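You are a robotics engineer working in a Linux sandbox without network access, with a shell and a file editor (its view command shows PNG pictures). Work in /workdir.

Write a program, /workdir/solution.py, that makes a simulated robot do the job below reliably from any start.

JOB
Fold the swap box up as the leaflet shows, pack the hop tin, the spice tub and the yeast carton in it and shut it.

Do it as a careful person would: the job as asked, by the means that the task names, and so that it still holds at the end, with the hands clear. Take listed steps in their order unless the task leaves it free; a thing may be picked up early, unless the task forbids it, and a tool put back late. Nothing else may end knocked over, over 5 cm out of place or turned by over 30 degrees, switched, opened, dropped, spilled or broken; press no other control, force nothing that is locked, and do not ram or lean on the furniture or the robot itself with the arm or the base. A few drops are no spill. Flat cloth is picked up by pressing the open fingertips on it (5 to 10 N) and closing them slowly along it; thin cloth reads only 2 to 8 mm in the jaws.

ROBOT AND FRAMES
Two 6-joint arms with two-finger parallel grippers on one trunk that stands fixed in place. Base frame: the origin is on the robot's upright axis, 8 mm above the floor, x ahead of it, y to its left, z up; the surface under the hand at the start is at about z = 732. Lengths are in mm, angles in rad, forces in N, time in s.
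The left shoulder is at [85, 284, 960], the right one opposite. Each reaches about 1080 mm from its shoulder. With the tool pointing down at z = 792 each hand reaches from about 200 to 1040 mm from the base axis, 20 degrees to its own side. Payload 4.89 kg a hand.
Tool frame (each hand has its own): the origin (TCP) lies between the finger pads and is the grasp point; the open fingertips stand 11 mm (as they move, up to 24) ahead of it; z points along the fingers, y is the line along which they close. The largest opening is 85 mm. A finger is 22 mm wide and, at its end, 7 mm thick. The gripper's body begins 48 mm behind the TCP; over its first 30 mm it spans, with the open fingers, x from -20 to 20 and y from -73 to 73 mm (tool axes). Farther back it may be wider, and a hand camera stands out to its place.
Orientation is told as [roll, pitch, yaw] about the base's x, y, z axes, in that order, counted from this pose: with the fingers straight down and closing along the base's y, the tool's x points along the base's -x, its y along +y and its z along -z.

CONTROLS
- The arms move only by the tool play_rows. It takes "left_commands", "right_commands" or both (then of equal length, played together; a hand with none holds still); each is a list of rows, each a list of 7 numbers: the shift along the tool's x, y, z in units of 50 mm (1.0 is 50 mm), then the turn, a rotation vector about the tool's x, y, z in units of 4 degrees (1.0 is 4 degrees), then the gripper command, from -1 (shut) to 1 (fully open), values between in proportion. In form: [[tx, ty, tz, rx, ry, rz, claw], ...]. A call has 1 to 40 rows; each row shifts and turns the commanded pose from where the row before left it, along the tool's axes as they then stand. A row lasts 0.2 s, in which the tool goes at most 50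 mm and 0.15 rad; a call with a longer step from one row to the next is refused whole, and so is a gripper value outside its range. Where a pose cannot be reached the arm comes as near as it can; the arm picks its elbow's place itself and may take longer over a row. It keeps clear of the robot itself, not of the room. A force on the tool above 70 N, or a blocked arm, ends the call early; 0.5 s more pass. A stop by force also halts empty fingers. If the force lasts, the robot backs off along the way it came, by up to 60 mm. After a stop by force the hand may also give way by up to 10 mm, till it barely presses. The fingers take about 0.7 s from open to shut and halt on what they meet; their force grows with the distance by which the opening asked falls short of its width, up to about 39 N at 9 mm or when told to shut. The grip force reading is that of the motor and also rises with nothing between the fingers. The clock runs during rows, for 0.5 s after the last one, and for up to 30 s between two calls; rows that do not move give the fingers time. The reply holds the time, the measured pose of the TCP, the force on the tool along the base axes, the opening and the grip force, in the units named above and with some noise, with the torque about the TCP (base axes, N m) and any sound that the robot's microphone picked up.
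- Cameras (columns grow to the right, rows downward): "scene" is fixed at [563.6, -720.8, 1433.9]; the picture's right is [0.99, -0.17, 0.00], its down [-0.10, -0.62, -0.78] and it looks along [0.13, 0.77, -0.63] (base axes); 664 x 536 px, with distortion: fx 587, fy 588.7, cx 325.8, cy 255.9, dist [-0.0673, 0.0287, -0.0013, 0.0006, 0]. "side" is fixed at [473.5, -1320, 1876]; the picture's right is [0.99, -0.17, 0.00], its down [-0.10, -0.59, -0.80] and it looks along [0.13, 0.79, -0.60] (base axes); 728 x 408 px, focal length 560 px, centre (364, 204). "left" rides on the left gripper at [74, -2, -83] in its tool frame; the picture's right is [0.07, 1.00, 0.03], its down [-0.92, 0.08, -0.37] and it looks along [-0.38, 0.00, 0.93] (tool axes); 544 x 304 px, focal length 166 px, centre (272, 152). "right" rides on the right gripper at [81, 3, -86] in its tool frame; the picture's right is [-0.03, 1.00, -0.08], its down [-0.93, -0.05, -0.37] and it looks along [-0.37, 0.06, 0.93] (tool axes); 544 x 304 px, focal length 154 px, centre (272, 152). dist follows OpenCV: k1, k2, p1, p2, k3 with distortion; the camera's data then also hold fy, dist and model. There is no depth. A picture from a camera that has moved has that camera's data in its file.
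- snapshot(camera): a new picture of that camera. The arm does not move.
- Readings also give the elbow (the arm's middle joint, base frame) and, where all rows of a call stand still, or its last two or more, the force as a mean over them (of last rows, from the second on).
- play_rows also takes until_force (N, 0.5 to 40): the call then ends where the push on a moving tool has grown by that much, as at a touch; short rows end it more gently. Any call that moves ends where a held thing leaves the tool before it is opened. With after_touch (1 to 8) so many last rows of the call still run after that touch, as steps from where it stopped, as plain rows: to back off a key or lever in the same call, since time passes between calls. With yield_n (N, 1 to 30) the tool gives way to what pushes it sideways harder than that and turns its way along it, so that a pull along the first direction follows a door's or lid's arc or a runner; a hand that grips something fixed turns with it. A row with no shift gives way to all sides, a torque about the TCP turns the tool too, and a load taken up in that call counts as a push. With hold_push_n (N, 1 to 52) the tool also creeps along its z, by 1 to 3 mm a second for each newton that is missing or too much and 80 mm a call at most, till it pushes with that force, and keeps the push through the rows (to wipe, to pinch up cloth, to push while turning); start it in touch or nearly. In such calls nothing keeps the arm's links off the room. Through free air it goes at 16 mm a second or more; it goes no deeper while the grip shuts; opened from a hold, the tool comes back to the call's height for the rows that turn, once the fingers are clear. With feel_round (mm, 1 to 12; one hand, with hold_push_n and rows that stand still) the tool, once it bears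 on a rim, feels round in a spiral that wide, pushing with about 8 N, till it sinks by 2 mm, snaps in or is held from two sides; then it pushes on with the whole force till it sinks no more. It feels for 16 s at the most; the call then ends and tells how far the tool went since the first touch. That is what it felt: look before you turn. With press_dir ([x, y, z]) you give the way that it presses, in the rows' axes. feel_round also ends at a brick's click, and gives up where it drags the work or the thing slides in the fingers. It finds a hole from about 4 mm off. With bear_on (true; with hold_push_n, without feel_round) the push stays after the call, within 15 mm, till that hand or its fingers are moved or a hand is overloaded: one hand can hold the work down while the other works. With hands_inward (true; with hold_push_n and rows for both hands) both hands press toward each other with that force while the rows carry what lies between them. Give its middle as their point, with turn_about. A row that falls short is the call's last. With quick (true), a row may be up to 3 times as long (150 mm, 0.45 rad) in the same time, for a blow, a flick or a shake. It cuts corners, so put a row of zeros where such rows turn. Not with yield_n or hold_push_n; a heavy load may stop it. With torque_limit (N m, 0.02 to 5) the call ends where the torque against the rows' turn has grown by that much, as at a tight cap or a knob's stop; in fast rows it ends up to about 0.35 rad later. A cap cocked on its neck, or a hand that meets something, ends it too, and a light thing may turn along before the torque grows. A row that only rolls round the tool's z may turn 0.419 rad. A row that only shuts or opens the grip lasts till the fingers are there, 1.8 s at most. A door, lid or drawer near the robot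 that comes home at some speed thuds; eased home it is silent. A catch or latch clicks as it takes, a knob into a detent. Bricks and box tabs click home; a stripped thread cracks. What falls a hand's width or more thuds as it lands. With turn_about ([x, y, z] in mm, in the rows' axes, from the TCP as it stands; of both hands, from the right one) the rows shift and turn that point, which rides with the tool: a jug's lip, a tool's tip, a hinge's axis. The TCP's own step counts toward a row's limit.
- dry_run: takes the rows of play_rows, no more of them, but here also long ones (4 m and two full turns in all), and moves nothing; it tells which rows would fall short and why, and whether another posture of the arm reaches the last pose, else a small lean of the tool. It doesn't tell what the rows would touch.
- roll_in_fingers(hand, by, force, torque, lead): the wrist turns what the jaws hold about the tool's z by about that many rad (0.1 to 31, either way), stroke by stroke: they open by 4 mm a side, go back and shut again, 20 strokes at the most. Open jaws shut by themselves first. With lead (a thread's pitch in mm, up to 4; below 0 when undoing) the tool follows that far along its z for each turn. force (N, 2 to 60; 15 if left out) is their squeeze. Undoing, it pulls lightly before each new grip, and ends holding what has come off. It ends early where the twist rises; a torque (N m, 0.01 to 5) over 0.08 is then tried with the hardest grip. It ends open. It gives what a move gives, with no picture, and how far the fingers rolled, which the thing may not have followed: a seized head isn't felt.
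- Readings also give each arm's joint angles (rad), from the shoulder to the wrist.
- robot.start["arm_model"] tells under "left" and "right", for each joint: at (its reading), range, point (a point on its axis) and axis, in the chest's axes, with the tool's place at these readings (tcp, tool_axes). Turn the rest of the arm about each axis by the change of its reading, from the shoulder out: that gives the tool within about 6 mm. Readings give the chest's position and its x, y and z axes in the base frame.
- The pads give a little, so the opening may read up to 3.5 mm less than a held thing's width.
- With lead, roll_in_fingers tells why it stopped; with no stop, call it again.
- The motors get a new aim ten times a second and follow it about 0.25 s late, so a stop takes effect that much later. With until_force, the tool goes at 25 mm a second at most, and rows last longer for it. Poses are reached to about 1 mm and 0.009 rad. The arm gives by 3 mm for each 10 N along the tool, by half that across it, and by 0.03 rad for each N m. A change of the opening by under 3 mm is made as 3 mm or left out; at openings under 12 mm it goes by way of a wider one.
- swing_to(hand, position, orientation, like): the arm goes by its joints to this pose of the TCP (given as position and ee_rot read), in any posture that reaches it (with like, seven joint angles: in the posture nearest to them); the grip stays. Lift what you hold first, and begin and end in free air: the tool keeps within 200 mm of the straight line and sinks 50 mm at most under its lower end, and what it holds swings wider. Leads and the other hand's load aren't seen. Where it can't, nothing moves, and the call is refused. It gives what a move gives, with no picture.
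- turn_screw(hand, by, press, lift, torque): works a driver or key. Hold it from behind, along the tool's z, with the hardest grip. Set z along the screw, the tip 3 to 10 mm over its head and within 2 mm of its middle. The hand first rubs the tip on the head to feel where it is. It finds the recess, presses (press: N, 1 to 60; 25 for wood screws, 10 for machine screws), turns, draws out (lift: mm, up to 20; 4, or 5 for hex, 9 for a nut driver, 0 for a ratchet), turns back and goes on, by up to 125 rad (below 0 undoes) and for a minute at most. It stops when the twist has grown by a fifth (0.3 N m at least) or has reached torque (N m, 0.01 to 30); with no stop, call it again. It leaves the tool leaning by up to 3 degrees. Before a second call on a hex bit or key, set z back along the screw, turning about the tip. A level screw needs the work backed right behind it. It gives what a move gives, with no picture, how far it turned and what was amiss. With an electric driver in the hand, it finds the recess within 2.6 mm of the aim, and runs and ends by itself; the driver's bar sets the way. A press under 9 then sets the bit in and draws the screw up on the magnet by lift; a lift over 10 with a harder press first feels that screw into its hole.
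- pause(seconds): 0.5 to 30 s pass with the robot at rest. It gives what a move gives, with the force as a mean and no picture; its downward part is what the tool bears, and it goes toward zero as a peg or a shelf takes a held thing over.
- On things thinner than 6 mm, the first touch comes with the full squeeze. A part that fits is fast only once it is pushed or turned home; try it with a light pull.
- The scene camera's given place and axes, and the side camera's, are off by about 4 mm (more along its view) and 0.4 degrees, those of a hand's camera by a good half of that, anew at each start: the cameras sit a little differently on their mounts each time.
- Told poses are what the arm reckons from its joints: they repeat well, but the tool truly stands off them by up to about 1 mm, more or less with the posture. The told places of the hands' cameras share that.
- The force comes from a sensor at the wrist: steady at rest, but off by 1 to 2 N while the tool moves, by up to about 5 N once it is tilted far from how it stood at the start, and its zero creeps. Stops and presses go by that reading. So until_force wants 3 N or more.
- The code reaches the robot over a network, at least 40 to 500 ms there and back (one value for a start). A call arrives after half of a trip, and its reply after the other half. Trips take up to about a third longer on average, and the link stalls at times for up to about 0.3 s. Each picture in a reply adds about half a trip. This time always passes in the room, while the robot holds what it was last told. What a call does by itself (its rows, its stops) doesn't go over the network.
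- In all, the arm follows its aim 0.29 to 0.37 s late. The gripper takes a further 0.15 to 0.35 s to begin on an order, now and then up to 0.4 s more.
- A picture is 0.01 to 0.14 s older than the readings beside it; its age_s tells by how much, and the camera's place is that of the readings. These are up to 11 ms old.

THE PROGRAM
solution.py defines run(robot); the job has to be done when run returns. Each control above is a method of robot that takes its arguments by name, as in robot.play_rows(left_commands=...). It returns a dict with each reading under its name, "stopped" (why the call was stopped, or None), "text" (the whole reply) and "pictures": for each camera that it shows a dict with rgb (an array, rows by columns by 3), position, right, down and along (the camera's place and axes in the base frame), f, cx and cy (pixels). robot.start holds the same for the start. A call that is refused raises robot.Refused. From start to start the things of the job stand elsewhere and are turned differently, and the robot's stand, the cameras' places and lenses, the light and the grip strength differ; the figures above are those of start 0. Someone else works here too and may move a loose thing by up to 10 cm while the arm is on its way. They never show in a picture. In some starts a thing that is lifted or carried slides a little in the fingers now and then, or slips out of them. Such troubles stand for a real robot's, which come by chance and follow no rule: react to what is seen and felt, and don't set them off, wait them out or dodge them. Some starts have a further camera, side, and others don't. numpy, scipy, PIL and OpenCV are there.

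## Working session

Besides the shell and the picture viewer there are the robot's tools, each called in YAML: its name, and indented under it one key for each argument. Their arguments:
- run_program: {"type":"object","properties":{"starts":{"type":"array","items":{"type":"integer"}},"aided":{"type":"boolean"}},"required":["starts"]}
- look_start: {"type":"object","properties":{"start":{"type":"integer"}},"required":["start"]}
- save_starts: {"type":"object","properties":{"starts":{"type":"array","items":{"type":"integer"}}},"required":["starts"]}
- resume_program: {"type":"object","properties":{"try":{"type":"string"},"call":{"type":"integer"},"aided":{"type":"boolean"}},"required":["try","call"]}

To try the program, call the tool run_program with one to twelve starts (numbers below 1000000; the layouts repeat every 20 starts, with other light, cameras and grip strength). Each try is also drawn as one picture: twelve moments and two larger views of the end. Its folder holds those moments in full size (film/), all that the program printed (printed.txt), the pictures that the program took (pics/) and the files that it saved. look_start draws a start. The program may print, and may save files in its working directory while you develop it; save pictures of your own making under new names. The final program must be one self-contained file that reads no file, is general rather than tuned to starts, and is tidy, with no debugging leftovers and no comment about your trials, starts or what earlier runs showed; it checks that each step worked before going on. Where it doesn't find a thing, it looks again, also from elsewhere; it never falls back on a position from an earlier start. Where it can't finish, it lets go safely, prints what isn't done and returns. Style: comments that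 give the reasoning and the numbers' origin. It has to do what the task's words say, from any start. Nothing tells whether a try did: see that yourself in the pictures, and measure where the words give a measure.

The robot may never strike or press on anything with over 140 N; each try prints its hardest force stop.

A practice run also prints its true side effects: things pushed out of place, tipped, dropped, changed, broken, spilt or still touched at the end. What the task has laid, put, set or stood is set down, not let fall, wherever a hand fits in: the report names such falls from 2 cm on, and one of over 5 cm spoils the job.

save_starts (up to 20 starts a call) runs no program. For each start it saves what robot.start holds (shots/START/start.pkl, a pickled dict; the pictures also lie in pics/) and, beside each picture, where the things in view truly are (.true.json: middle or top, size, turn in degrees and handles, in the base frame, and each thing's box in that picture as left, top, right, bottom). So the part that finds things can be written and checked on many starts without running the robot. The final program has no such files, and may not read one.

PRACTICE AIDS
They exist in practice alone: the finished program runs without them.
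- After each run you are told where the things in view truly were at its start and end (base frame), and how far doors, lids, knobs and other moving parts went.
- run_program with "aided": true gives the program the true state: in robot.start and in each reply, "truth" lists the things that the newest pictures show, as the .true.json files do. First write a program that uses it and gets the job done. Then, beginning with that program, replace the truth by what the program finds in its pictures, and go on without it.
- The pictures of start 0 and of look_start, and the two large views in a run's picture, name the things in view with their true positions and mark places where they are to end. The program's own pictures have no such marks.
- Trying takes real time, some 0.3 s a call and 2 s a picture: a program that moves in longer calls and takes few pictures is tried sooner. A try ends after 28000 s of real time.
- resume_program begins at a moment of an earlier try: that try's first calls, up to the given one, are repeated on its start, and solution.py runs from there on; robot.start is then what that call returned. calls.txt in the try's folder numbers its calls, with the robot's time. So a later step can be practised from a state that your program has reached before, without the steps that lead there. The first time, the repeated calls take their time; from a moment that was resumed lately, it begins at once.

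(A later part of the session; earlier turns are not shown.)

```bash
cd /workdir && cat new/e_work.py new/f_fold.py
```

```text
# ---------------------------------------------------------------- what all steps share

STIFFNESS = vec(3.2, 3.2, 2.5)  # N/mm of arm and fingers together, across the tool and along it
TALL = 275.0  # fingertips this high above the table pass over a bottle


class Work:
    """The arms, what is known of the box and the table, and small moves in the box's frame."""

    def __init__(self, robot):
        self.rig = Rig(robot)
        self.cameras = {h: Camera() for h in HANDS}
        self.box = self.table = None
        self.survey_views = []

    def views(self, hands=HANDS):
        return [View(self.cameras[h], self.rig.robot.snapshot(camera=h)["pictures"][h]) for h in hands]

    def both(self, paths):
        stopped = self.rig.play(paths)
        if stopped:
            raise Setback(stopped)

    def go(self, h, *ways):
        self.both({h: ways})

    def tip(self, h):
        return self.box.from_base(self.rig.tip(h))

    def force(self, h):
        return self.rig.force(h) @ self.box.axes

    def shifted(self, h, by, step=30.0):
        aim = self.rig.aim[h]
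        return aim._replace(p=aim.p + self.box.axes @ vec(*by), step=step)

    def press(self, h, want):
        """Shift the aim of a hand that is in touch till it feels this force."""
        for _ in range(4):
            error = self.force(h) - vec(*want)
            if np.linalg.norm(error) < 3.5:
                break
            self.go(h, self.shifted(h, error / STIFFNESS, 6))

    def hold(self, h, y, lean, force):
        """Pin the card to the table with the shut fingertips, leaning away from the other hand."""
        self.go(h, self.box.at((0, y, 90), lean), self.box.at((0, y, 12), lean))
        self.rig.tare(h)
        self.go(h, self.box.at((0, y, -6), lean, step=4))
        self.press(h, force)

    def lifted(self, h, height):
        """The way up to a height in the base frame. The press comes off first, so that the card isn't dragged."""
        slack = self.rig.aim[h]._replace(p=self.rig.pose(h)[0], step=6)
        rise = max(height - self.rig.tip(h)[2], 0)
        return [slack, slack._replace(p=slack.p + UP * min(rise, 6)), slack._replace(p=slack.p + UP * rise, step=35)]

    def let_go(self, *hands, height=100.0):
        self.both({h: self.lifted(h, self.box.centre[2] + height) for h in hands})

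    def look_down(self, roll=90.0):
        """Both hands over the ends of the box. Rolled outward, the pictures' long side spans its width."""
        front, rear = self.box.hands
        height = max(130, self.box.from_base(self.box.rims()[0])[:, 2].max() + 50)
        self.both({h: self.lifted(h, self.box.centre[2] + height - 30) + [self.box.at((0, y, height), roll=r, step=40)] * 2
                   for h, y, r in ((front, -110, -roll), (rear, 250, roll))})
        for h in HANDS:
            self.rig.tare(h)
        return self.views()

    def inspect(self, *names):
        """Let go and measure the box anew. The named panels may stand at any angle, the others near their last."""
        views = self.look_down()
        for name in names:
            self.box = self.box.folded({name: fold_angle(views, self.box, name, range(0, 112, 4))})
        box, agreeing = fit_box(views, self.box, (12, 6, 3, 2), {name: 3 for name in self.box.angles})
        if agreeing < 120:
            raise Setback("the box is not where and as it should be")
        self.box = box

    def expect(self, name, least, most=115):
        if not least <= self.box.angles[name] <= most:
            raise Setback(f"the {name} stands at {self.box.angles[name]:.0f} degrees")

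    def upright(self, xy, height, yaw=0.0, w=0.0, step=40.0):
        """The waypoint with the fingers straight down and their tips at a height above the table."""
        return Way(vec(*xy, self.table.z + height + ahead(w)), yawed(yaw) @ DOWN, w, step)

    def travel(self, h, xy, height, yaw, w, step=40.0):
        """Up, across and down, no higher than the box and the tall things near the way call for."""
        start, aim = self.rig.tip(h), self.rig.aim[h]
        line = np.linspace(start[:2], xy, 30)
        rims = self.box.rims()[0]
        near = np.linalg.norm(rims[:, None, :2] - line, axis=-1).min(1) < 80
        over = max(height, rims[near, 2].max(initial=0) - self.table.z + 35)
        if lookup(self.table.tall, line).min() < 110:  # the camera stands out by 100 mm
            over = max(over, TALL)
        # The yaw changes by way of its mean, since the wrist can't roll through the half turn.
        halfway = (angle_of(-aim.R[:, 0]) + yaw) / 2
        top = max(over, start[2] - self.table.z)
        stopped = self.rig.play({h: self.lifted(h, self.table.z + over)[2:] + [
            self.upright(line.mean(0), (top + over) / 2, halfway, w, step), self.upright(xy, over, yaw, w, step)]})
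        if stopped not in (None, "out of reach"):  # far out, the arm reaches only on the way down
            raise Setback(stopped)
        self.go(h, *[self.upright(xy, height, yaw, w, 30)] * 2)

    def park(self, h):
        self.travel(h, SHOULDER[h] * (5.5, 1.5), TALL + 20, 0, self.rig.aim[h].w)

    def survey(self):
        """Find the blank, the items and the free table from above, from more places while something is missing."""
        camera_level = turn(vec(0, np.radians(21), 0)) @ DOWN  # the cameras squint toward the fingers by that much
        self.rig.play({h: [aim._replace(p=vec(*aim.p[:2], 1150), w=0, step=45)] for h, aim in self.rig.aim.items()})
        views, missing = [], ["swap box"]
        for x, y in ((720, 230), (540, 520), (470, 200), (680, 480)):
            self.rig.play({h: [Way(vec(x, y * side, 1150), camera_level, 0, 45)] * 2 for h, side in zip(HANDS, (1, -1))})
            views += self.views()
            if len(views) < 4:
                continue
            box, contrast = find_blank(views, 735)  # the table is at about 732; the fit finds its height
            if contrast < 0.25:
                continue
            learn_colours(views, box)
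            self.box, agreeing = fit_box(views, box, calibrate=True)
            if agreeing > 600:
                self.table, self.survey_views = Table(views, self.box), views
                missing = [name for name in ITEMS if name not in self.table.items]
                if not missing:
                    return
        raise Setback("can't find the " + " or the ".join(missing))


# ---------------------------------------------------------------- folding

FINGER = 11.0  # half the width of a fingertip
WALL, LID, FLAP, WING = 53.0, 153.2, 45.0, 44.0  # lengths from the crease, as in the die cut
SIGN = {"near": 1, "far": -1, "back": 1, "front": -1}


class Folding(Work):
    """The folds. A crease springs back to about 0.64 (bend - 14 degrees), so walls are bent far past upright."""

    def corner(self, name, d, z, lean=0.0, step=10.0, along=0.0):
        """Shut fingers with their narrow face toward a crease, its lower edge d outside the crease and z above it."""
        out = vec(*PANELS[name].out, 0)
        c, s = cs(lean)
        tip = vec(*PANELS[name].hinge, 0) + vec(0, along, 0) + out * (d + FINGER * c) + UP * (z - FINGER * s)
        return self.box.at(tip, lean * out[1], step=step, roll=90 * out[1])

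    def lift_edge(self, h, name, length, top, preload, along=0.0, step=6.0):
        """Raise a flat panel by friction on its edge; it keeps enough of that for a fingertip to get under it."""
        at = partial(self.corner, name, along=along)
        self.go(h, at(length + 7, 90, step=35), at(length + 7, 4, step=25))
        self.rig.tare(h)
        r = length - preload  # aiming this far inside the edge presses on it with 3 N a millimetre
        self.go(h, at(length + 2, -1.5, step=4), at(length - 1, -3, step=4), at(r, -3, step=4),
                *[at(r * c, (r + 2.5) * s - 1.7, step=step) for c, s in map(cs, np.linspace(0, top, 9))])
        held = self.force(h)[:2] @ PANELS[name].out > 3
        self.go(h, at(length + 6, length * cs(top)[1] - 11), at(length + 6, 2, step=15))
        if not held:
            raise Setback(f"the finger slipped off the {name}")

    def pushing(self, name, length, angle, lean=0.0, along=0.0, step=10.0):
        """The finger against a panel at this angle: the edge rides on its face till upright, then its corner bears."""
        c, s = cs(angle)
        r = length - 13
        d, z = (length * c, max(length * s - 13, 0.5)) if angle < 90 else (r * c, r * s - HALF_CARD * c)
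        return self.corner(name, d + HALF_CARD * s, z, lean, step, along)

    def stand_up(self, h, name, length, bend, lift_at, push_at):
        """Lift a side or a wing and crease it so that it stays upright."""
        if self.box.angles.get(name, 0) < 8:
            self.lift_edge(h, name, length, 40, 8, lift_at)
        else:
            self.go(h, self.corner(name, length + 6, 90, step=35, along=push_at))
        at = partial(self.pushing, name, length, along=push_at)
        self.go(h, self.corner(name, length + 6, 2, step=20, along=push_at), *map(at, np.linspace(0, bend, 22)))
        self.rig.wait(6)  # the crease goes on setting for about that long
        self.go(h, *[at(a, step=15) for a in np.linspace(bend, 60, 8)])
        self.inspect(name)

    def side(self, which):
        front, rear = self.box.hands
        name, s = which + " side", SIGN[which]
        # The holding hand is in line with the push and braced against it, or the blank would turn.
        self.hold(rear, 15, 38, (-9 * s, 0, 50))
        self.go(front, self.box.at((150 * s, -70, 90)))
        self.stand_up(front, name, WALL, 158, 17, -20)
        self.expect(name, 82)

    def ear(self, h, sx, sy):
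        """Sweep an ear in with the upright finger, low down so that the side isn't pushed over."""
        def at(angle, clear=0.0, z=18.0, step=12.0):
            c, s = cs(angle)
            along, normal = vec(-sx * s, sy * c, 0), vec(sx * c, sy * s, 0)
            off = HALF_CARD + clear + FINGER * abs(c) + 9 * abs(s)
            return self.box.at(vec(86.5 * sx, 78 * sy, z) + along * 42 + normal * off, step=step)

        self.go(h, at(0, 38, 90, 35), at(0, 38, step=30))
        self.rig.tare(h)
        self.go(h, *map(at, np.linspace(0, 150, 16)))
        self.rig.wait(4)
        bent = np.linalg.norm(self.force(h)) > 2
        self.go(h, *[at(a, step=20) for a in np.linspace(150, 55, 6)], at(55, z=90, step=30))
        if not bent:
            raise Setback("an ear was not felt")

    def ears(self, end):
        front, rear = self.box.hands
        holder, folder = (rear, front) if end == "front" else (front, rear)
        self.hold(holder, -15 * SIGN[end], -38 * SIGN[end], (0, 0, 30))
        for which in ("far", "near"):
            self.ear(folder, SIGN[which], SIGN[end])
            self.box = self.box.folded({f"{which} {end} ear": 85})
        # Ears that spring back draw the sides outward; those get a nudge upright.
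        for which in ("near", "far"):
            at = partial(self.corner, which + " side", along=50 * SIGN[end])
            over = self.box.at((60 * SIGN[which], 110 * SIGN[end], 90), step=40)
            self.go(folder, over, at(25, 90, step=40), at(25, 40, step=30), at(-1, 40), at(25, 40), at(25, 90, step=30), over)
        self.inspect("near side", "far side")
        for which in ("near", "far"):
            self.expect(which + " side", 82)

    def front_wall(self):
        front, rear = self.box.hands
        at = partial(self.corner, "front wall")
        self.hold(rear, 55, 38, (0, 6, 45))
        if self.box.angles.get("front wall", 0) < 15:
            # Three creases lie in a row here. A small lift about the outer two gives the finger a hold;
            # keeping the edge on a circle round the innermost then bends that one and not the others.
            if self.box.angles.get("wall top", 0) < 12:
                self.lift_edge(front, "wall top", 56.5, 28, 5, step=3)
            self.go(front, at(112, 2, step=25), at(105.5, -1.5, step=6), at(103.5, 12, step=4), at(97, 27, step=4),
                    *[at(*(100 - a / 25) * cs(a), step=7) for a in range(22, 100, 4)],
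                    *[at(*(100 - a / 25) * cs(a), step=20) for a in range(90, 30, -10)])
        # Now the finger fits under the wall itself.
        self.go(front, at(120, 50, 0, 20), at(120, 24, 35, 20), at(60, 28, 35), at(28, 38, 25, 6), at(2, 42, 12, 6))
        self.rig.wait(4)
        self.go(front, at(28, 38, 25, 15), at(100, 38, 25, 20))
        self.box = self.box.folded({"wall top": 12, "inner wall": 11})
        self.inspect("front wall")
        self.expect("front wall", 32)

    def inner_wall(self):
        front, rear = self.box.hands

        def at(y, z, lean, w, step=7.0):
            """The edge of the inner finger's pad at (y, z)."""
            return self.box.at((0, *vec(y, z) - w / 2 * cs(lean)), -lean, w, step)

        def squeeze(way):
            """Card that snaps home counts as having left the jaws and stops both hands; then they go on."""
            holding = self.rig.aim[rear]._replace(step=8)
            for _ in range(4):
                if not self.rig.play({front: [way._replace(step=5)] * 2, rear: [holding]}):
                    break

        self.hold(rear, 55, 38, (0, 0, 40))
        self.go(front, at(-175, 120, 30, 52, 30), at(-172, 75, 30, 52, 20))
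        self.rig.tare(front)
        # The inner finger wipes the inner wall over, 45 mm from the wall's top, while the outer one backs the wall.
        self.go(front, at(-120, 90, 30, 52, 10), at(-85, 97, 30, 52), at(-65, 95, 28, 52), at(-49, 85, 25, 52),
                at(-39, 70, 20, 52), at(-36, 53, 12, 52), at(-39, 37, 4, 48))
        # The tabs rub on the floor: leaning inward lifts them over it, and straightening drops them at the slots.
        for pose in ((-46, 24, -4, 42), (-53, 17, -9, 37), (-59, 14, -12, 32)):
            squeeze(at(*pose))
        for pose in ((-64, 14, -12, 27), (-66, 15, -8, 22), (-69, 16, -4, 17), (-72, 17, 0, 11), (-72, 17, 3, 11)):
            squeeze(at(*pose)._replace(w=0))
        doubled = self.rig.opening(front) < 12  # the finished wall is 10 mm thick
        self.go(front, *[self.box.at((0, -78, 16), w=30)] * 4, self.box.at((0, -78, 90), w=30))
        self.let_go(rear)
        if doubled:
            self.go(front, *[self.box.at((0, -75, 90))] * 4, self.box.at((0, -75, 62)))
            self.rig.tare(front)
            self.go(front, self.box.at((0, -75, 46), step=3))
            self.press(front, (*self.force(front)[:2], 28))  # the tabs click home at about 8 N
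            self.box = self.box.folded({"wall top": 92, "inner wall": 88})
        self.inspect("front wall")
        if not doubled or not self.rig.clicks:
            raise Setback("the tabs did not click into their slots")
        self.expect("front wall", 82)

    def hold_lid(self, force):
        front, rear = self.box.hands
        self.both({front: [self.box.at((0, 170, 110), -38, step=40)], rear: [self.shifted(rear, (0, 95, 0))]})
        self.hold(front, 222, -38, force)

    def wing(self, which):
        rear, name, s = self.box.hands[1], which + " wing", SIGN[which]
        self.hold_lid((-9 * s, 0, 50))
        self.go(rear, self.box.at((140 * s, 305, 90)))
        self.stand_up(rear, name, WING, 164, 0, 25)
        self.expect(name, 87)  # a wing that leans outward would land on the side

    def flap(self):
        """Only up to the right angle: its spring against the front wall is what keeps the lid shut."""
        rear = self.box.hands[1]
        self.hold_lid((0, -9, 50))
        if self.box.angles.get("flap", 0) < 8:
            self.lift_edge(rear, "flap", FLAP, 40, 8)
        self.go(rear, self.corner("flap", FLAP + 6, 2, step=25),
                *[self.pushing("flap", FLAP, a, np.clip(a - 70, 0, 10)) for a in np.linspace(0, 90, 14)],
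                self.corner("flap", FLAP + 5, 30, 10))
        self.inspect("flap")
        self.expect("flap", 30)

    def back_wall(self):
        """Raise lid and back wall as one by a finger under the flap; the crease at the floor takes the most."""
        front, rear = self.box.hands

        def at(angle, step=10.0):
            end = (WALL + LID) * cs(angle) + (FLAP - 14) * cs(angle + 50) + HALF_CARD * cs(angle - 40)
            return self.corner("back wall", *end, 32 - angle / 6, step)

        start = self.box.angles.get("back wall", 0)
        self.hold(front, 0, -12, (0, 0, 35))
        self.go(rear, self.corner("flap", FLAP + 5, self.tip(rear)[2], 32, 30), self.corner("flap", FLAP + 5, 15, 32, 25),
                *map(at, np.linspace(start - 2, 94, 14)))
        self.rig.wait(3)
        self.go(rear, *[at(a, 25) for a in range(85, 30, -10)], self.corner("back wall", 235, 130, 25, 25))
        self.box = self.box.folded({"back wall": 40, "lid": 5})
        self.inspect("back wall")
        self.expect("back wall", 22)

    def lid(self):
        front, rear = self.box.hands
        hinge, span = vec(81.5, WALL), 70.0

        def raising(angle):
            return self.corner("back wall", *(WALL + LID - 14) * cs(angle) + HALF_CARD * cs(angle - 90), 30 - angle / 7, 14)

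        def on_lid(angle, r):
            return hinge + r * cs(90 + angle) + HALF_CARD * cs(angle)

        def astride(angle):
            """One fingertip behind the back wall, 9 mm under its top, and the other on the lid at this angle."""
            behind = hinge + (HALF_CARD, -9)
            lean = 90 - angle + np.degrees(np.arcsin((HALF_CARD - (behind - hinge) @ cs(angle)) / span))
            return self.box.at((0, *behind + span / 2 * cs(180 - lean)), lean, span, 4)

        def at_front(y, z, lean=0.0, step=5.0):
            return self.corner("front wall", -81.5 - y, z, lean, step)

        # The front hand pins the box by its wall, leaning out of the flap's way.
        self.go(front, at_front(-64, 110, 50, 30), at_front(-64, 78, 50, 20))
        self.rig.tare(front)
        self.go(front, at_front(-64, 64, 50, 4))
        self.press(front, (0, 0, 25))
        start = self.box.angles["back wall"] - 6
        outside = raising(start)._replace(step=30)
        outside = outside._replace(p=outside.p + self.box.axes @ vec(0, 45, 0))
        self.go(rear, outside._replace(p=vec(*outside.p[:2], self.rig.aim[rear].p[2])), outside,
                *map(raising, np.linspace(start, 90, 8)),
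                *[self.corner("back wall", *on_lid(a, r) - (hinge[0], 0), lean)
                  for a, r, lean in ((12, 135, 18), (22, 115, 25), (32, 90, 35), (45, 79, 45))])
        self.go(rear, self.box.at((0, *on_lid(45, 68)), 45), *[self.box.at((0, *on_lid(45, 68)), 45, span)] * 4,
                self.box.at((0, *on_lid(45, 27)), 45, span, 8), *map(astride, (45, 50, 55, 60)))
        # It then pushes the flap in by its edge, against the finger behind the box, till it hangs inside the wall.
        edge = [hinge + LID * cs(90 + 64) + FLAP * cs(90 + 64 + a) for a in range(40, 101, 10)]
        self.go(front, *self.lifted(front, self.rig.tip(front)[2] + 5), at_front(-118, 78, 50, 15), at_front(-112, 91, 0, 15))
        self.rig.tare(front)
        self.go(rear, astride(64))
        self.go(front, *[at_front(y - 0.5, z - 18) for y, z in edge])
        if self.force(front)[1] > -2:
            raise Setback("the flap was not felt")
        self.go(rear, *map(astride, range(66, 87, 2)))
        self.go(front, at_front(-95, 62))
        self.go(rear, *map(astride, range(88, 95, 2)))
        self.go(rear, self.shifted(rear, (0, 5, 3), 3))
        self.box = self.box.folded({"back wall": 88, "lid": 92, "flap": 88})
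        self.inspect("lid")
        self.expect("lid", 85)
```

```bash
cd /workdir && cat new/g_pack.py new/y_dev.py rs.py t/lib.py
```

```text
# ---------------------------------------------------------------- making room and packing

GRIP_HEIGHT = 10.0  # fingertips above what the item stands on: they take its upper half
LOOK_HEIGHT = 48.0


def hand_spheres(w):
    """The hand as spheres (toward the camera, along the jaws, above the fingertips, radius)."""
    jaws = [(0, side * y, z, r) for side in (1, -1)
            for y, z, r in ((w / 2 + 3, 8, 12), (w / 2 + 5, 28, 12), (w / 2 + 18, 55, 20), (52, 82, 22))]
    return np.array(jaws + [(0, 0, z, 42) for z in (120, 160, 200)] + [(-40, 0, 118, 22), (80, 0, 116, 28)], float)


class Job(Folding):
    """Clearing the place to fold in, and handling the items."""

    def __init__(self, robot):
        super().__init__(robot)
        self.packed = {}  # name: width, as the jaws read it

    def grip_yaw(self, h, name):
        """The hand's yaw with the most room round the item; the carton is taken across its width."""
        item = self.table.items[name]
        others = [item_outline(np.r_[o.xy, 2 * item_radius(n, o)], self.table.z) for n, o in self.table.items.items() if n != name]
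        things = np.concatenate([self.box.rims()[0], *others])
        spheres = hand_spheres(item.width + 22)

        def merit(yaw):
            centres = vec(*item.xy, self.table.z + GRIP_HEIGHT) + spheres[:, :3] @ yawed(yaw + 180).T
            gaps = np.minimum(np.linalg.norm(centres[:, None] - things, axis=-1).min(1), lookup(self.table.tall, centres[:, :2]) - 10)
            return min((gaps - spheres[:, 3]).min(), 20) - 0.02 * abs(yaw)

        bearing = angle_of(item.xy - SHOULDER[h])
        yaws = range(-135, 136, 15) if item.yaw is None else (wrap(item.yaw), wrap(item.yaw + 180))
        return max((yaw for yaw in yaws if abs(yaw - bearing) < 150), key=merit)  # the wrist rolls 175 either way

    def spot(self, h, name, within):
        """The item as this hand's camera sees it within some distance of its last place, or None."""
        view, last = self.views([h])[0], self.table.items[name]
        region = (np.linalg.norm(GRID - last.xy, axis=-1) < within) & (self.table.edge > 0) & (self.table.tall > 5)
        seen = self.table.sightings(view, name, region)
        if not seen:  # glare can hide the colour, but not the shape
            seen = [fit_item(view, view.bare(), name, last.xy, self.table.z)]
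        item, share = max(seen, key=lambda s: s[1])
        return item if share > 0.5 else None

    def search(self, h, name):
        """Look for a lost item from high up, from several places."""
        last = self.table.items[name].xy
        for shift, within in (((0, 0), 160), ((-60, 120), 250), ((60, -120), 400), ((-150, 0), 1500)):
            reach = last + shift - SHOULDER[h]
            distance = np.linalg.norm(reach)
            self.travel(h, SHOULDER[h] + reach * np.clip(distance, 330, 760) / distance, TALL, 0, 85)
            item = self.spot(h, name, within)
            if item:
                return item
        raise Setback(f"can't find the {name}")

    def hover(self, h, name):
        """Get close over the item. It may be moved meanwhile, so two looks in a row have to find it there."""
        still, yaw = 0, None
        for _ in range(10):
            item = self.table.items[name]
            if not still:
                yaw = self.grip_yaw(h, name)
                self.travel(h, item.xy, LOOK_HEIGHT, yaw, 85)
                self.rig.tare(h)
            self.rig.wait(0.8)
            seen = self.spot(h, name, 130)
            same = seen and np.linalg.norm(seen.xy - item.xy) < (2 if still else 8)
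            still = still + 1 if same else 0
            self.table.items[name] = seen or self.search(h, name)
            if still == 2:
                return yaw if seen.yaw is None else yaw + wrap(seen.yaw - yaw, 180)
        raise Setback(f"the {name} does not keep still")

    def holding(self, h):
        return self.rig.opening(h) > self.rig.aim[h].w + 0.7 and self.rig.last[h + "_grip_force"] > 6

    def pick(self, name):
        """Take the item up with the nearer hand, which is returned."""
        h, other = sorted(HANDS, key=lambda hand: np.linalg.norm(self.table.items[name].xy - SHOULDER[hand]))
        self.park(other)
        yaw = self.hover(h, name)
        item = self.table.items[name]
        at = partial(self.upright, item.xy, yaw=yaw)
        wide = min(item.width + 22, 85)
        self.go(h, *[at(ITEM_HEIGHT + 10, w=wide, step=10)] * 3)
        if self.rig.play({h: [at(GRIP_HEIGHT + 2, w=wide, step=5)]}, until_force=6):
            raise Setback(f"the fingers came down on the {name}")
        # The jaws close in steps and stop at the first firm hold, which spares the carton.
        for w in np.arange(item.width + 1, item.width - 13, -3.2):
            self.go(h, *[at(GRIP_HEIGHT, w=w, step=5)] * 3)
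            if self.holding(h):
                self.go(h, at(GRIP_HEIGHT + 30, w=w, step=8))
                break
        if not self.holding(h):
            raise Setback(f"the {name} is not in the fingers")
        return h

    def set_down(self, h, name, xy, yaw, floor):
        """Carry the item to xy and lower it till it stands on what lies `floor` above the table."""
        w = self.rig.aim[h].w
        try:
            self.travel(h, xy, floor + GRIP_HEIGHT + 30, yaw, w, 25)
            if not self.holding(h):
                raise Setback(f"the {name} slipped out of the fingers")
        finally:
            self.table.items[name] = self.table.items[name]._replace(xy=self.rig.tip(h)[:2])
        self.rig.play({h: [self.upright(xy, floor + GRIP_HEIGHT - 5, yaw, w, 4)]}, until_force=4)
        width = self.rig.opening(h)
        self.go(h, *[self.rig.aim[h]._replace(w=width + 8)] * 3)
        self.let_go(h, height=80)
        item = self.table.items[name]
        self.table.items[name] = Item(vec(*xy), None if item.yaw is None else yaw, item.width)
        return width

    def set_aside(self, name, taken):
        """Move an item to the nearest free place that is off the points taken and in easy reach."""
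        h = self.pick(name)
        places = GRID[::3, ::3].reshape(-1, 2)
        reach = np.linalg.norm(places - SHOULDER[h], axis=1)
        places = places[(lookup(self.table.edge, places) > 60) & (reach > 350) & (reach < 760)]
        room = [np.linalg.norm(places[:, None] - taken[::3], axis=-1).min(1) - 95, lookup(self.table.tall, places) - 115]
        room += [np.linalg.norm(places - o.xy, axis=1) - 110 for n, o in self.table.items.items() if n != name]
        cost = 20 * np.maximum(-np.min(room, 0), 0) + np.linalg.norm(places - self.table.items[name].xy, axis=1)
        self.table.items[name] = self.table.items[name]._replace(xy=places[cost.argmin()])
        self.set_down(h, name, places[cost.argmin()], self.grip_yaw(h, name), 0)

    def pins(self, box, z, step=30.0):
        """Waypoints for a fingertip near each end of the flat blank."""
        return {h: [box.at((40, y, z), step=step)] for h, y in zip(self.box.hands, (-60, 250))}

    def over_blank(self):
        """Both hands low over the flat blank, once it is seen to lie where it was."""
        for _ in range(4):
            for h, (way,) in self.pins(self.box, 0).items():
                self.travel(h, way.p[:2], 110, angle_of(-way.R[:, 0]), 0)
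            views = self.views()
            box, agreeing = fit_box(views, self.box)
            if agreeing < 300:
                box, agreeing = fit_box(views, find_blank(views, self.box.centre[2])[0])
            moved = np.linalg.norm(box.centre - self.box.centre)
            if agreeing >= 300:
                self.box = box
                if moved < 10:
                    return
        raise Setback("can't find the blank")

    def touch_blank(self):
        """Press on the blank with both hands. Their height then gives the table's better than the cameras do."""
        self.both(self.pins(self.box, 18))
        for h in HANDS:
            self.rig.tare(h)
        for h in HANDS:
            if not self.rig.play({h: self.pins(self.box, -15, 4)[h]}, until_force=5):
                raise Setback("the blank was not felt")
        self.both({h: [self.shifted(h, (0, 0, -6), 3)] for h in HANDS})
        z = np.mean([self.rig.tip(h)[2] for h in HANDS]) - HALF_CARD
        self.box, self.table.z = Box((*self.box.centre[:2], z), self.box.yaw), z - HALF_CARD

    def make_room(self):
        """Slide the blank to where both hands can work round it; rubber on card grips better than card on table."""
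        for _ in range(len(ITEMS) + 2):
            goal, in_the_way, taken = choose_place(self.table, self.box)
            self.over_blank()
            self.touch_blank()
            if not in_the_way:
                break
            self.let_go(*HANDS)
            for name in in_the_way:
                self.set_aside(name, taken)
        goal = Box((*goal.centre[:2], self.box.centre[2]), goal.yaw)
        farthest = np.linalg.norm(spots(goal, BLANK_RIM) - spots(self.box, BLANK_RIM), axis=1).max()
        slide = [self.pins(between(self.box, goal, t), HALF_CARD - 6) for t in np.linspace(0, 1, int(farthest / 10) + 2)]
        self.both({h: [pins[h][0] for pins in slide] for h in HANDS})
        self.box = goal
        # Seen with the wrists at three rolls, the blank's place and the cameras' errors can be told apart.
        views = [v for roll in (-90, 0, 90) for v in self.look_down(roll)]
        box, agreeing = fit_box(views, self.box, (15, 8, 3, 2), calibrate=True)
        if agreeing < 1000 or np.linalg.norm(spots(box, BLANK_RIM) - spots(goal, BLANK_RIM), axis=1).max() > 20:
            raise Setback("the blank did not follow the fingers")
        self.box = Box((*box.centre[:2], self.box.centre[2]), box.yaw)

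    def pack(self, name):
        """The round ones side by side at the front and the carton behind them, all clear of wings and flap.

        The jaws close along the box. At y = -11 a finger's knuckle just clears the front wall; for the carton
        one finger goes between the round ones and the other between the back ears.
        """
        h = self.pick(name)
        if name == "yeast carton":
            place = (0, -11 + (max(self.packed.values()) + self.rig.opening(h)) / 2 + 7, 0)
        else:
            place = (40 if self.packed else -40, -11, 0)
        yaw = angle_of(-self.box.axes[:, 0])
        self.packed[name] = self.set_down(h, name, self.box.to_base(place)[:2], yaw, 2 * HALF_CARD)
        del self.table.items[name]
        self.views([h])

    def shut(self):
        self.inspect("back wall")
        self.lid()

    def steps(self):
        return [("find the box and the items", self.survey),
                ("make room round the blank", self.make_room),
                *[(f"fold up the {which} side", partial(self.side, which)) for which in ("near", "far")],
                *[(f"fold in the {end} ears", partial(self.ears, end)) for end in ("front", "back")],
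                ("fold up the front wall", self.front_wall),
                ("roll the inner wall over", self.inner_wall),
                *[(f"fold up the {which} wing", partial(self.wing, which)) for which in ("near", "far")],
                ("fold up the flap", self.flap),
                ("fold up the back wall", self.back_wall),
                *[(f"pack the {name}", partial(self.pack, name)) for name in ITEMS],
                ("shut the lid", self.shut)]

    def back_off(self):
        if self.box:
            self.rig.play({h: self.lifted(h, self.box.centre[2] + 110) for h in HANDS})


def run(robot):
    job = Job(robot)
    steps = job.steps()
    for i, (text, step) in enumerate(steps):
        for _ in range(3):
            try:
                step()
                break
            except Setback as why:
                print(f"{text}: {why}")
                job.back_off()
        else:
            print("Not done:", ", ".join(text for text, _ in steps[i:]))
            return
    print("The box is folded, packed and shut.")


# ======================================================== DEV ONLY
import builtins, sys, pickle, traceback, time
np.set_printoptions(precision=1, suppress=True, linewidth=200)
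def print(*a):
    with open('log.txt', 'a') as f: builtins.print(*a, file=f)
TRUTH = {}; SHOWN = {}; JOB = []; SHOTS = []
class Spy:
    def __init__(s, robot): s.r = robot; s.start = robot.start; s.Refused = robot.Refused; s.n = 0; s.note(robot.start)
    def note(s, rep):
        tr = rep.get('truth') or []
        if isinstance(tr, dict): tr = tr.get('things', [])
        for t in tr: TRUTH[t['name']] = t
    def __getattr__(s, name):
        def f(**kw):
            rep = getattr(s.r, name)(**kw); s.note(rep); s.n += 1
            if name == 'snapshot':
                SHOTS.append(dict(n=s.n, cam=kw['camera'], pic=rep['pictures'][kw['camera']], truth=dict(TRUTH), where=where(), state=state()))
            if name in ('play_rows', 'pause'):
                for l in rep['text'].split('\n'):
                    if l and not l.startswith(('left_', 'right_', 'chest', 'time')) and 'mean' not in l and 'joints allow' not in l: print('   >>', l[:150])
                JOB[0].rig.last = rep
                log([k[:-9] for k in kw if k.endswith('_commands')] or s.hands); s.hands = [k[:-9] for k in kw if k.endswith('_commands')] or s.hands
            return rep
        return f
Spy.hands = []
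def where():
    f = sys._getframe(); out = []
    while f:
        if f.f_code.co_filename == where.__code__.co_filename and f.f_code.co_name not in ('where', 'log', 'f', 'play', 'both', 'go', 'run', 'wait', 'views', 'wrapped', '<listcomp>', 'dev_inspect'): out.append(f.f_code.co_name)
        f = f.f_back
    return '/'.join(out[::-1])
def state():
    j = JOB[0]
    return dict(box=j.box and (j.box.centre.tolist(), float(j.box.yaw), {k: float(v) for k, v in j.box.angles.items()}),
                cams={h: [None if x is None else np.asarray(x, float).tolist() for x in (c.error, c.table, c.card)] for h, c in j.cameras.items()},
                items=j.table and {n: (np.asarray(i.xy).tolist(), None if i.yaw is None else float(i.yaw), float(i.width)) for n, i in j.table.items.items()}, packed=dict(j.packed))
def true_angles():
    j = JOB[0]; b = TRUTH.get('swap box'); out = {}
    near = 'left' if j.box.mirrored else 'right'
    for n, t in TRUTH.items():
        if 'now' in t and n.startswith('swap'):
            w = n[9:].replace('lid ', '').split()
            if w[0] in ('left', 'right'): w[0] = 'near' if w[0] == near else 'far'
            out[' '.join(w)] = t['now']
    return out
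def box_err():
    j = JOB[0]; b = TRUTH.get('swap box')
    return np.r_[j.box.from_base(vec(*b['centre'])), wrap(b['yaw'] - j.box.yaw)] if b else np.zeros(4)
short_ = lambda n: ''.join(w[0] for w in n.split()) + ('g' if 'wing' in n else '')
def log(hands):
    j = JOB[0]; out = []
    if j.box:
        for h in hands:
            w = j.rig.opening(h)
            out += ['FK'[j.box.hands.index(h)], j.tip(h), j.force(h)] + (['w%.1f/%.0f' % (w, j.rig.last[h + '_grip_force'])] if w > 1 else [])
        for n, a in sorted(true_angles().items()):
            if abs(a - SHOWN.get(n, 0)) >= 1.5: SHOWN[n] = a; out.append('%s=%.0f' % (short_(n), a))
        e = box_err()
        if np.abs(e[:3]).max() > 1.9 or abs(e[3]) > 0.9: out.append('BOX %s' % e)
    print('#%d %.0fs' % (j.rig.robot.n, j.rig.last['time_s']), where(), *out)
_inspect, _fit = Job.inspect, fit_box
def fit_box(*a, **k):
    r = _fit(*a, **k); SHOWN['agree'] = r[1]; return r
def dev_inspect(self, *names, **k):
    try: return _inspect(self, *names, **k)
    finally:
        T = true_angles()
        print('  SEEN', SHOWN.get('agree'), box_err(), *['%s %.0f/%.0f' % (short_(n), a, T.get(n, -1)) for n, a in self.box.angles.items() if n in names or (T and abs(a - T.get(n, a)) > 4)])
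Job.inspect = dev_inspect
_steps, _init, _run = Job.steps, Job.__init__, run
def init(self, robot): JOB.append(self); _init(self, robot)
FIRST, LAST, STATE = 0, 99, None
def steps(self):
    def wrap_(i, text, step):
        def wrapped():
            print('== %d %s #%d t=%.0f' % (i, text, self.rig.robot.n, self.rig.last['time_s']))
            with open('states.txt', 'a') as f: f.write(repr((i, self.rig.robot.n, state())) + '\n')
            if self.table: pickle.dump((self.table.z, self.table.edge > 0, self.table.tall < 0), open('table.pkl', 'wb'))
            try: step()
            except Setback as e: print('!! SETBACK', e); raise
        return text, wrapped
    if STATE:
        import zlib, base64
        self.box = Box(*STATE['box']); self.packed = STATE['packed']
        for h, c in self.cameras.items(): c.error, c.table, c.card = map(np.array, STATE['cams'][h])
        self.table = Table.__new__(Table); z, top, tall = pickle.loads(zlib.decompress(base64.b64decode(TABLE)))
        self.table.z, self.table.edge, self.table.tall = z, clearance(~top), clearance(tall)
        self.table.items = {n: Item(vec(*i[0]), *i[1:]) for n, i in STATE['items'].items()}
    return [wrap_(i, *s) for i, s in enumerate(_steps(self))][FIRST:LAST]
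Job.steps, Job.__init__ = steps, init
def run(robot):
    t0 = time.time()
    try: _run(Spy(robot))
    except Exception: print('!! CRASH', traceback.format_exc())
    j = JOB[0]
    if TRUTH and j.box:
        j.rig.robot.snapshot(camera='scene'); b = TRUTH['swap box']; B = Box(b['centre'], b['yaw'])
        print('END t=%.0f real=%.0f' % (j.rig.last['time_s'], time.time() - t0), *['%s=%.0f' % (short_(n), a) for n, a in sorted(true_angles().items())],
              *['%s %s t%s' % (n[:3], B.from_base(vec(*TRUTH[n]['centre'])).round(), TRUTH[n]['tilt']) for n in ITEMS if n in TRUTH])
    else: print('END t=%.0f real=%.0f' % (j.rig.last['time_s'], time.time() - t0))
    pickle.dump(SHOTS, open('shots.pkl', 'wb'))
# usage: rs.py RUN STEP [LAST] -> dev build that resumes at that step; prints the call number
import sys,glob,zlib,base64,subprocess,numpy as np
d=glob.glob('/workdir/runs/%s*'%sys.argv[1])[0]; k=int(sys.argv[2])
i,n,st=[x for x in map(eval,open(d+'/states.txt')) if x[0]==k][0]
T=base64.b64encode(zlib.compress(open(d+'/table.pkl','rb').read(),9)).decode()
subprocess.run(['./mk.sh','FIRST=%d; LAST=%s; STATE=%r; TABLE=%r'%(k,sys.argv[3] if len(sys.argv)>3 else 99,st,T)])
print(d,'call',n)
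import sys,glob,time,pickle
sys.path.insert(0,'/workdir')
import numpy as np
np.set_printoptions(precision=1,suppress=True,linewidth=200)
for f in sorted(glob.glob('/workdir/new/[a-x]_*.py')): exec(compile(open(f).read(),f,'exec'))
import sv
from PIL import Image
def views_of(s):
    cams={h:Camera() for h in HANDS}; out=[]
    for e in sv.data(s):
        if e['cam'] in cams:
            v=View(cams[e['cam']],e['pic']); v.tag=e['tag']; v.hand=e['cam']; v.truth=e['truth']; v.last=e['last']; out.append(v)
    return out,cams
def err(box,T):
    b=T['swap box']; return np.r_[box.centre-b['centre'],(box.yaw-b['yaw']+180)%360-180]
def sheet(ims,cols,name='/workdir/tmp/a.png'):
    ims=[np.uint8(np.clip(i,0,255)) for i in ims]; ims+=[ims[0]*0]*(-len(ims)%cols)
    Image.fromarray(np.vstack([np.hstack(ims[i:i+cols]) for i in range(0,len(ims),cols)])).save(name)
def cal(s):
    V,cams=views_of(s); c,y,cs_=pickle.load(open('/workdir/t/cal.pkl','rb'))[s]
    for h,(e,t,k) in cs_.items(): cams[h].error,cams[h].table,cams[h].card=e,t,k
    return V,Box(c,y)
def shots(run): return [e for e in pickle.load(open(glob.glob(f'/workdir/runs/{run}*/shots.pkl')[0],'rb')) if e['cam'] in HANDS]
def shot_view(e):
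    c=Camera(); c.error,c.table,c.card=map(np.array,e['state']['cams'][e['cam']]); return View(c,e['pic'])
def true_box(e):
    T=e['truth']; b=T['swap box']; B=Box(b['centre'],b['yaw']); near='left' if B.mirrored else 'right'; out={}
    for n,t in T.items():
        if 'now' in t and n.startswith('swap'):
            w=n[9:].replace('lid ','').split()
            if w[0] in ('left','right'): w[0]='near' if w[0]==near else 'far'
            out[' '.join(w)]=t['now']
    return B.folded(out)
def draw(v,box,k=1.5):
    im=cv2.resize(np.uint8(v.rgb.clip(0,255)),None,fx=k,fy=k,interpolation=cv2.INTER_CUBIC)
    if box:
        for p in (v.project(box.rims()[0][1::2])+.5)*k:
            if np.isfinite(p).all() and 0<=p[0]<im.shape[1] and 0<=p[1]<im.shape[0]: im[int(p[1]),int(p[0])]=(255,0,0)
    return im
```

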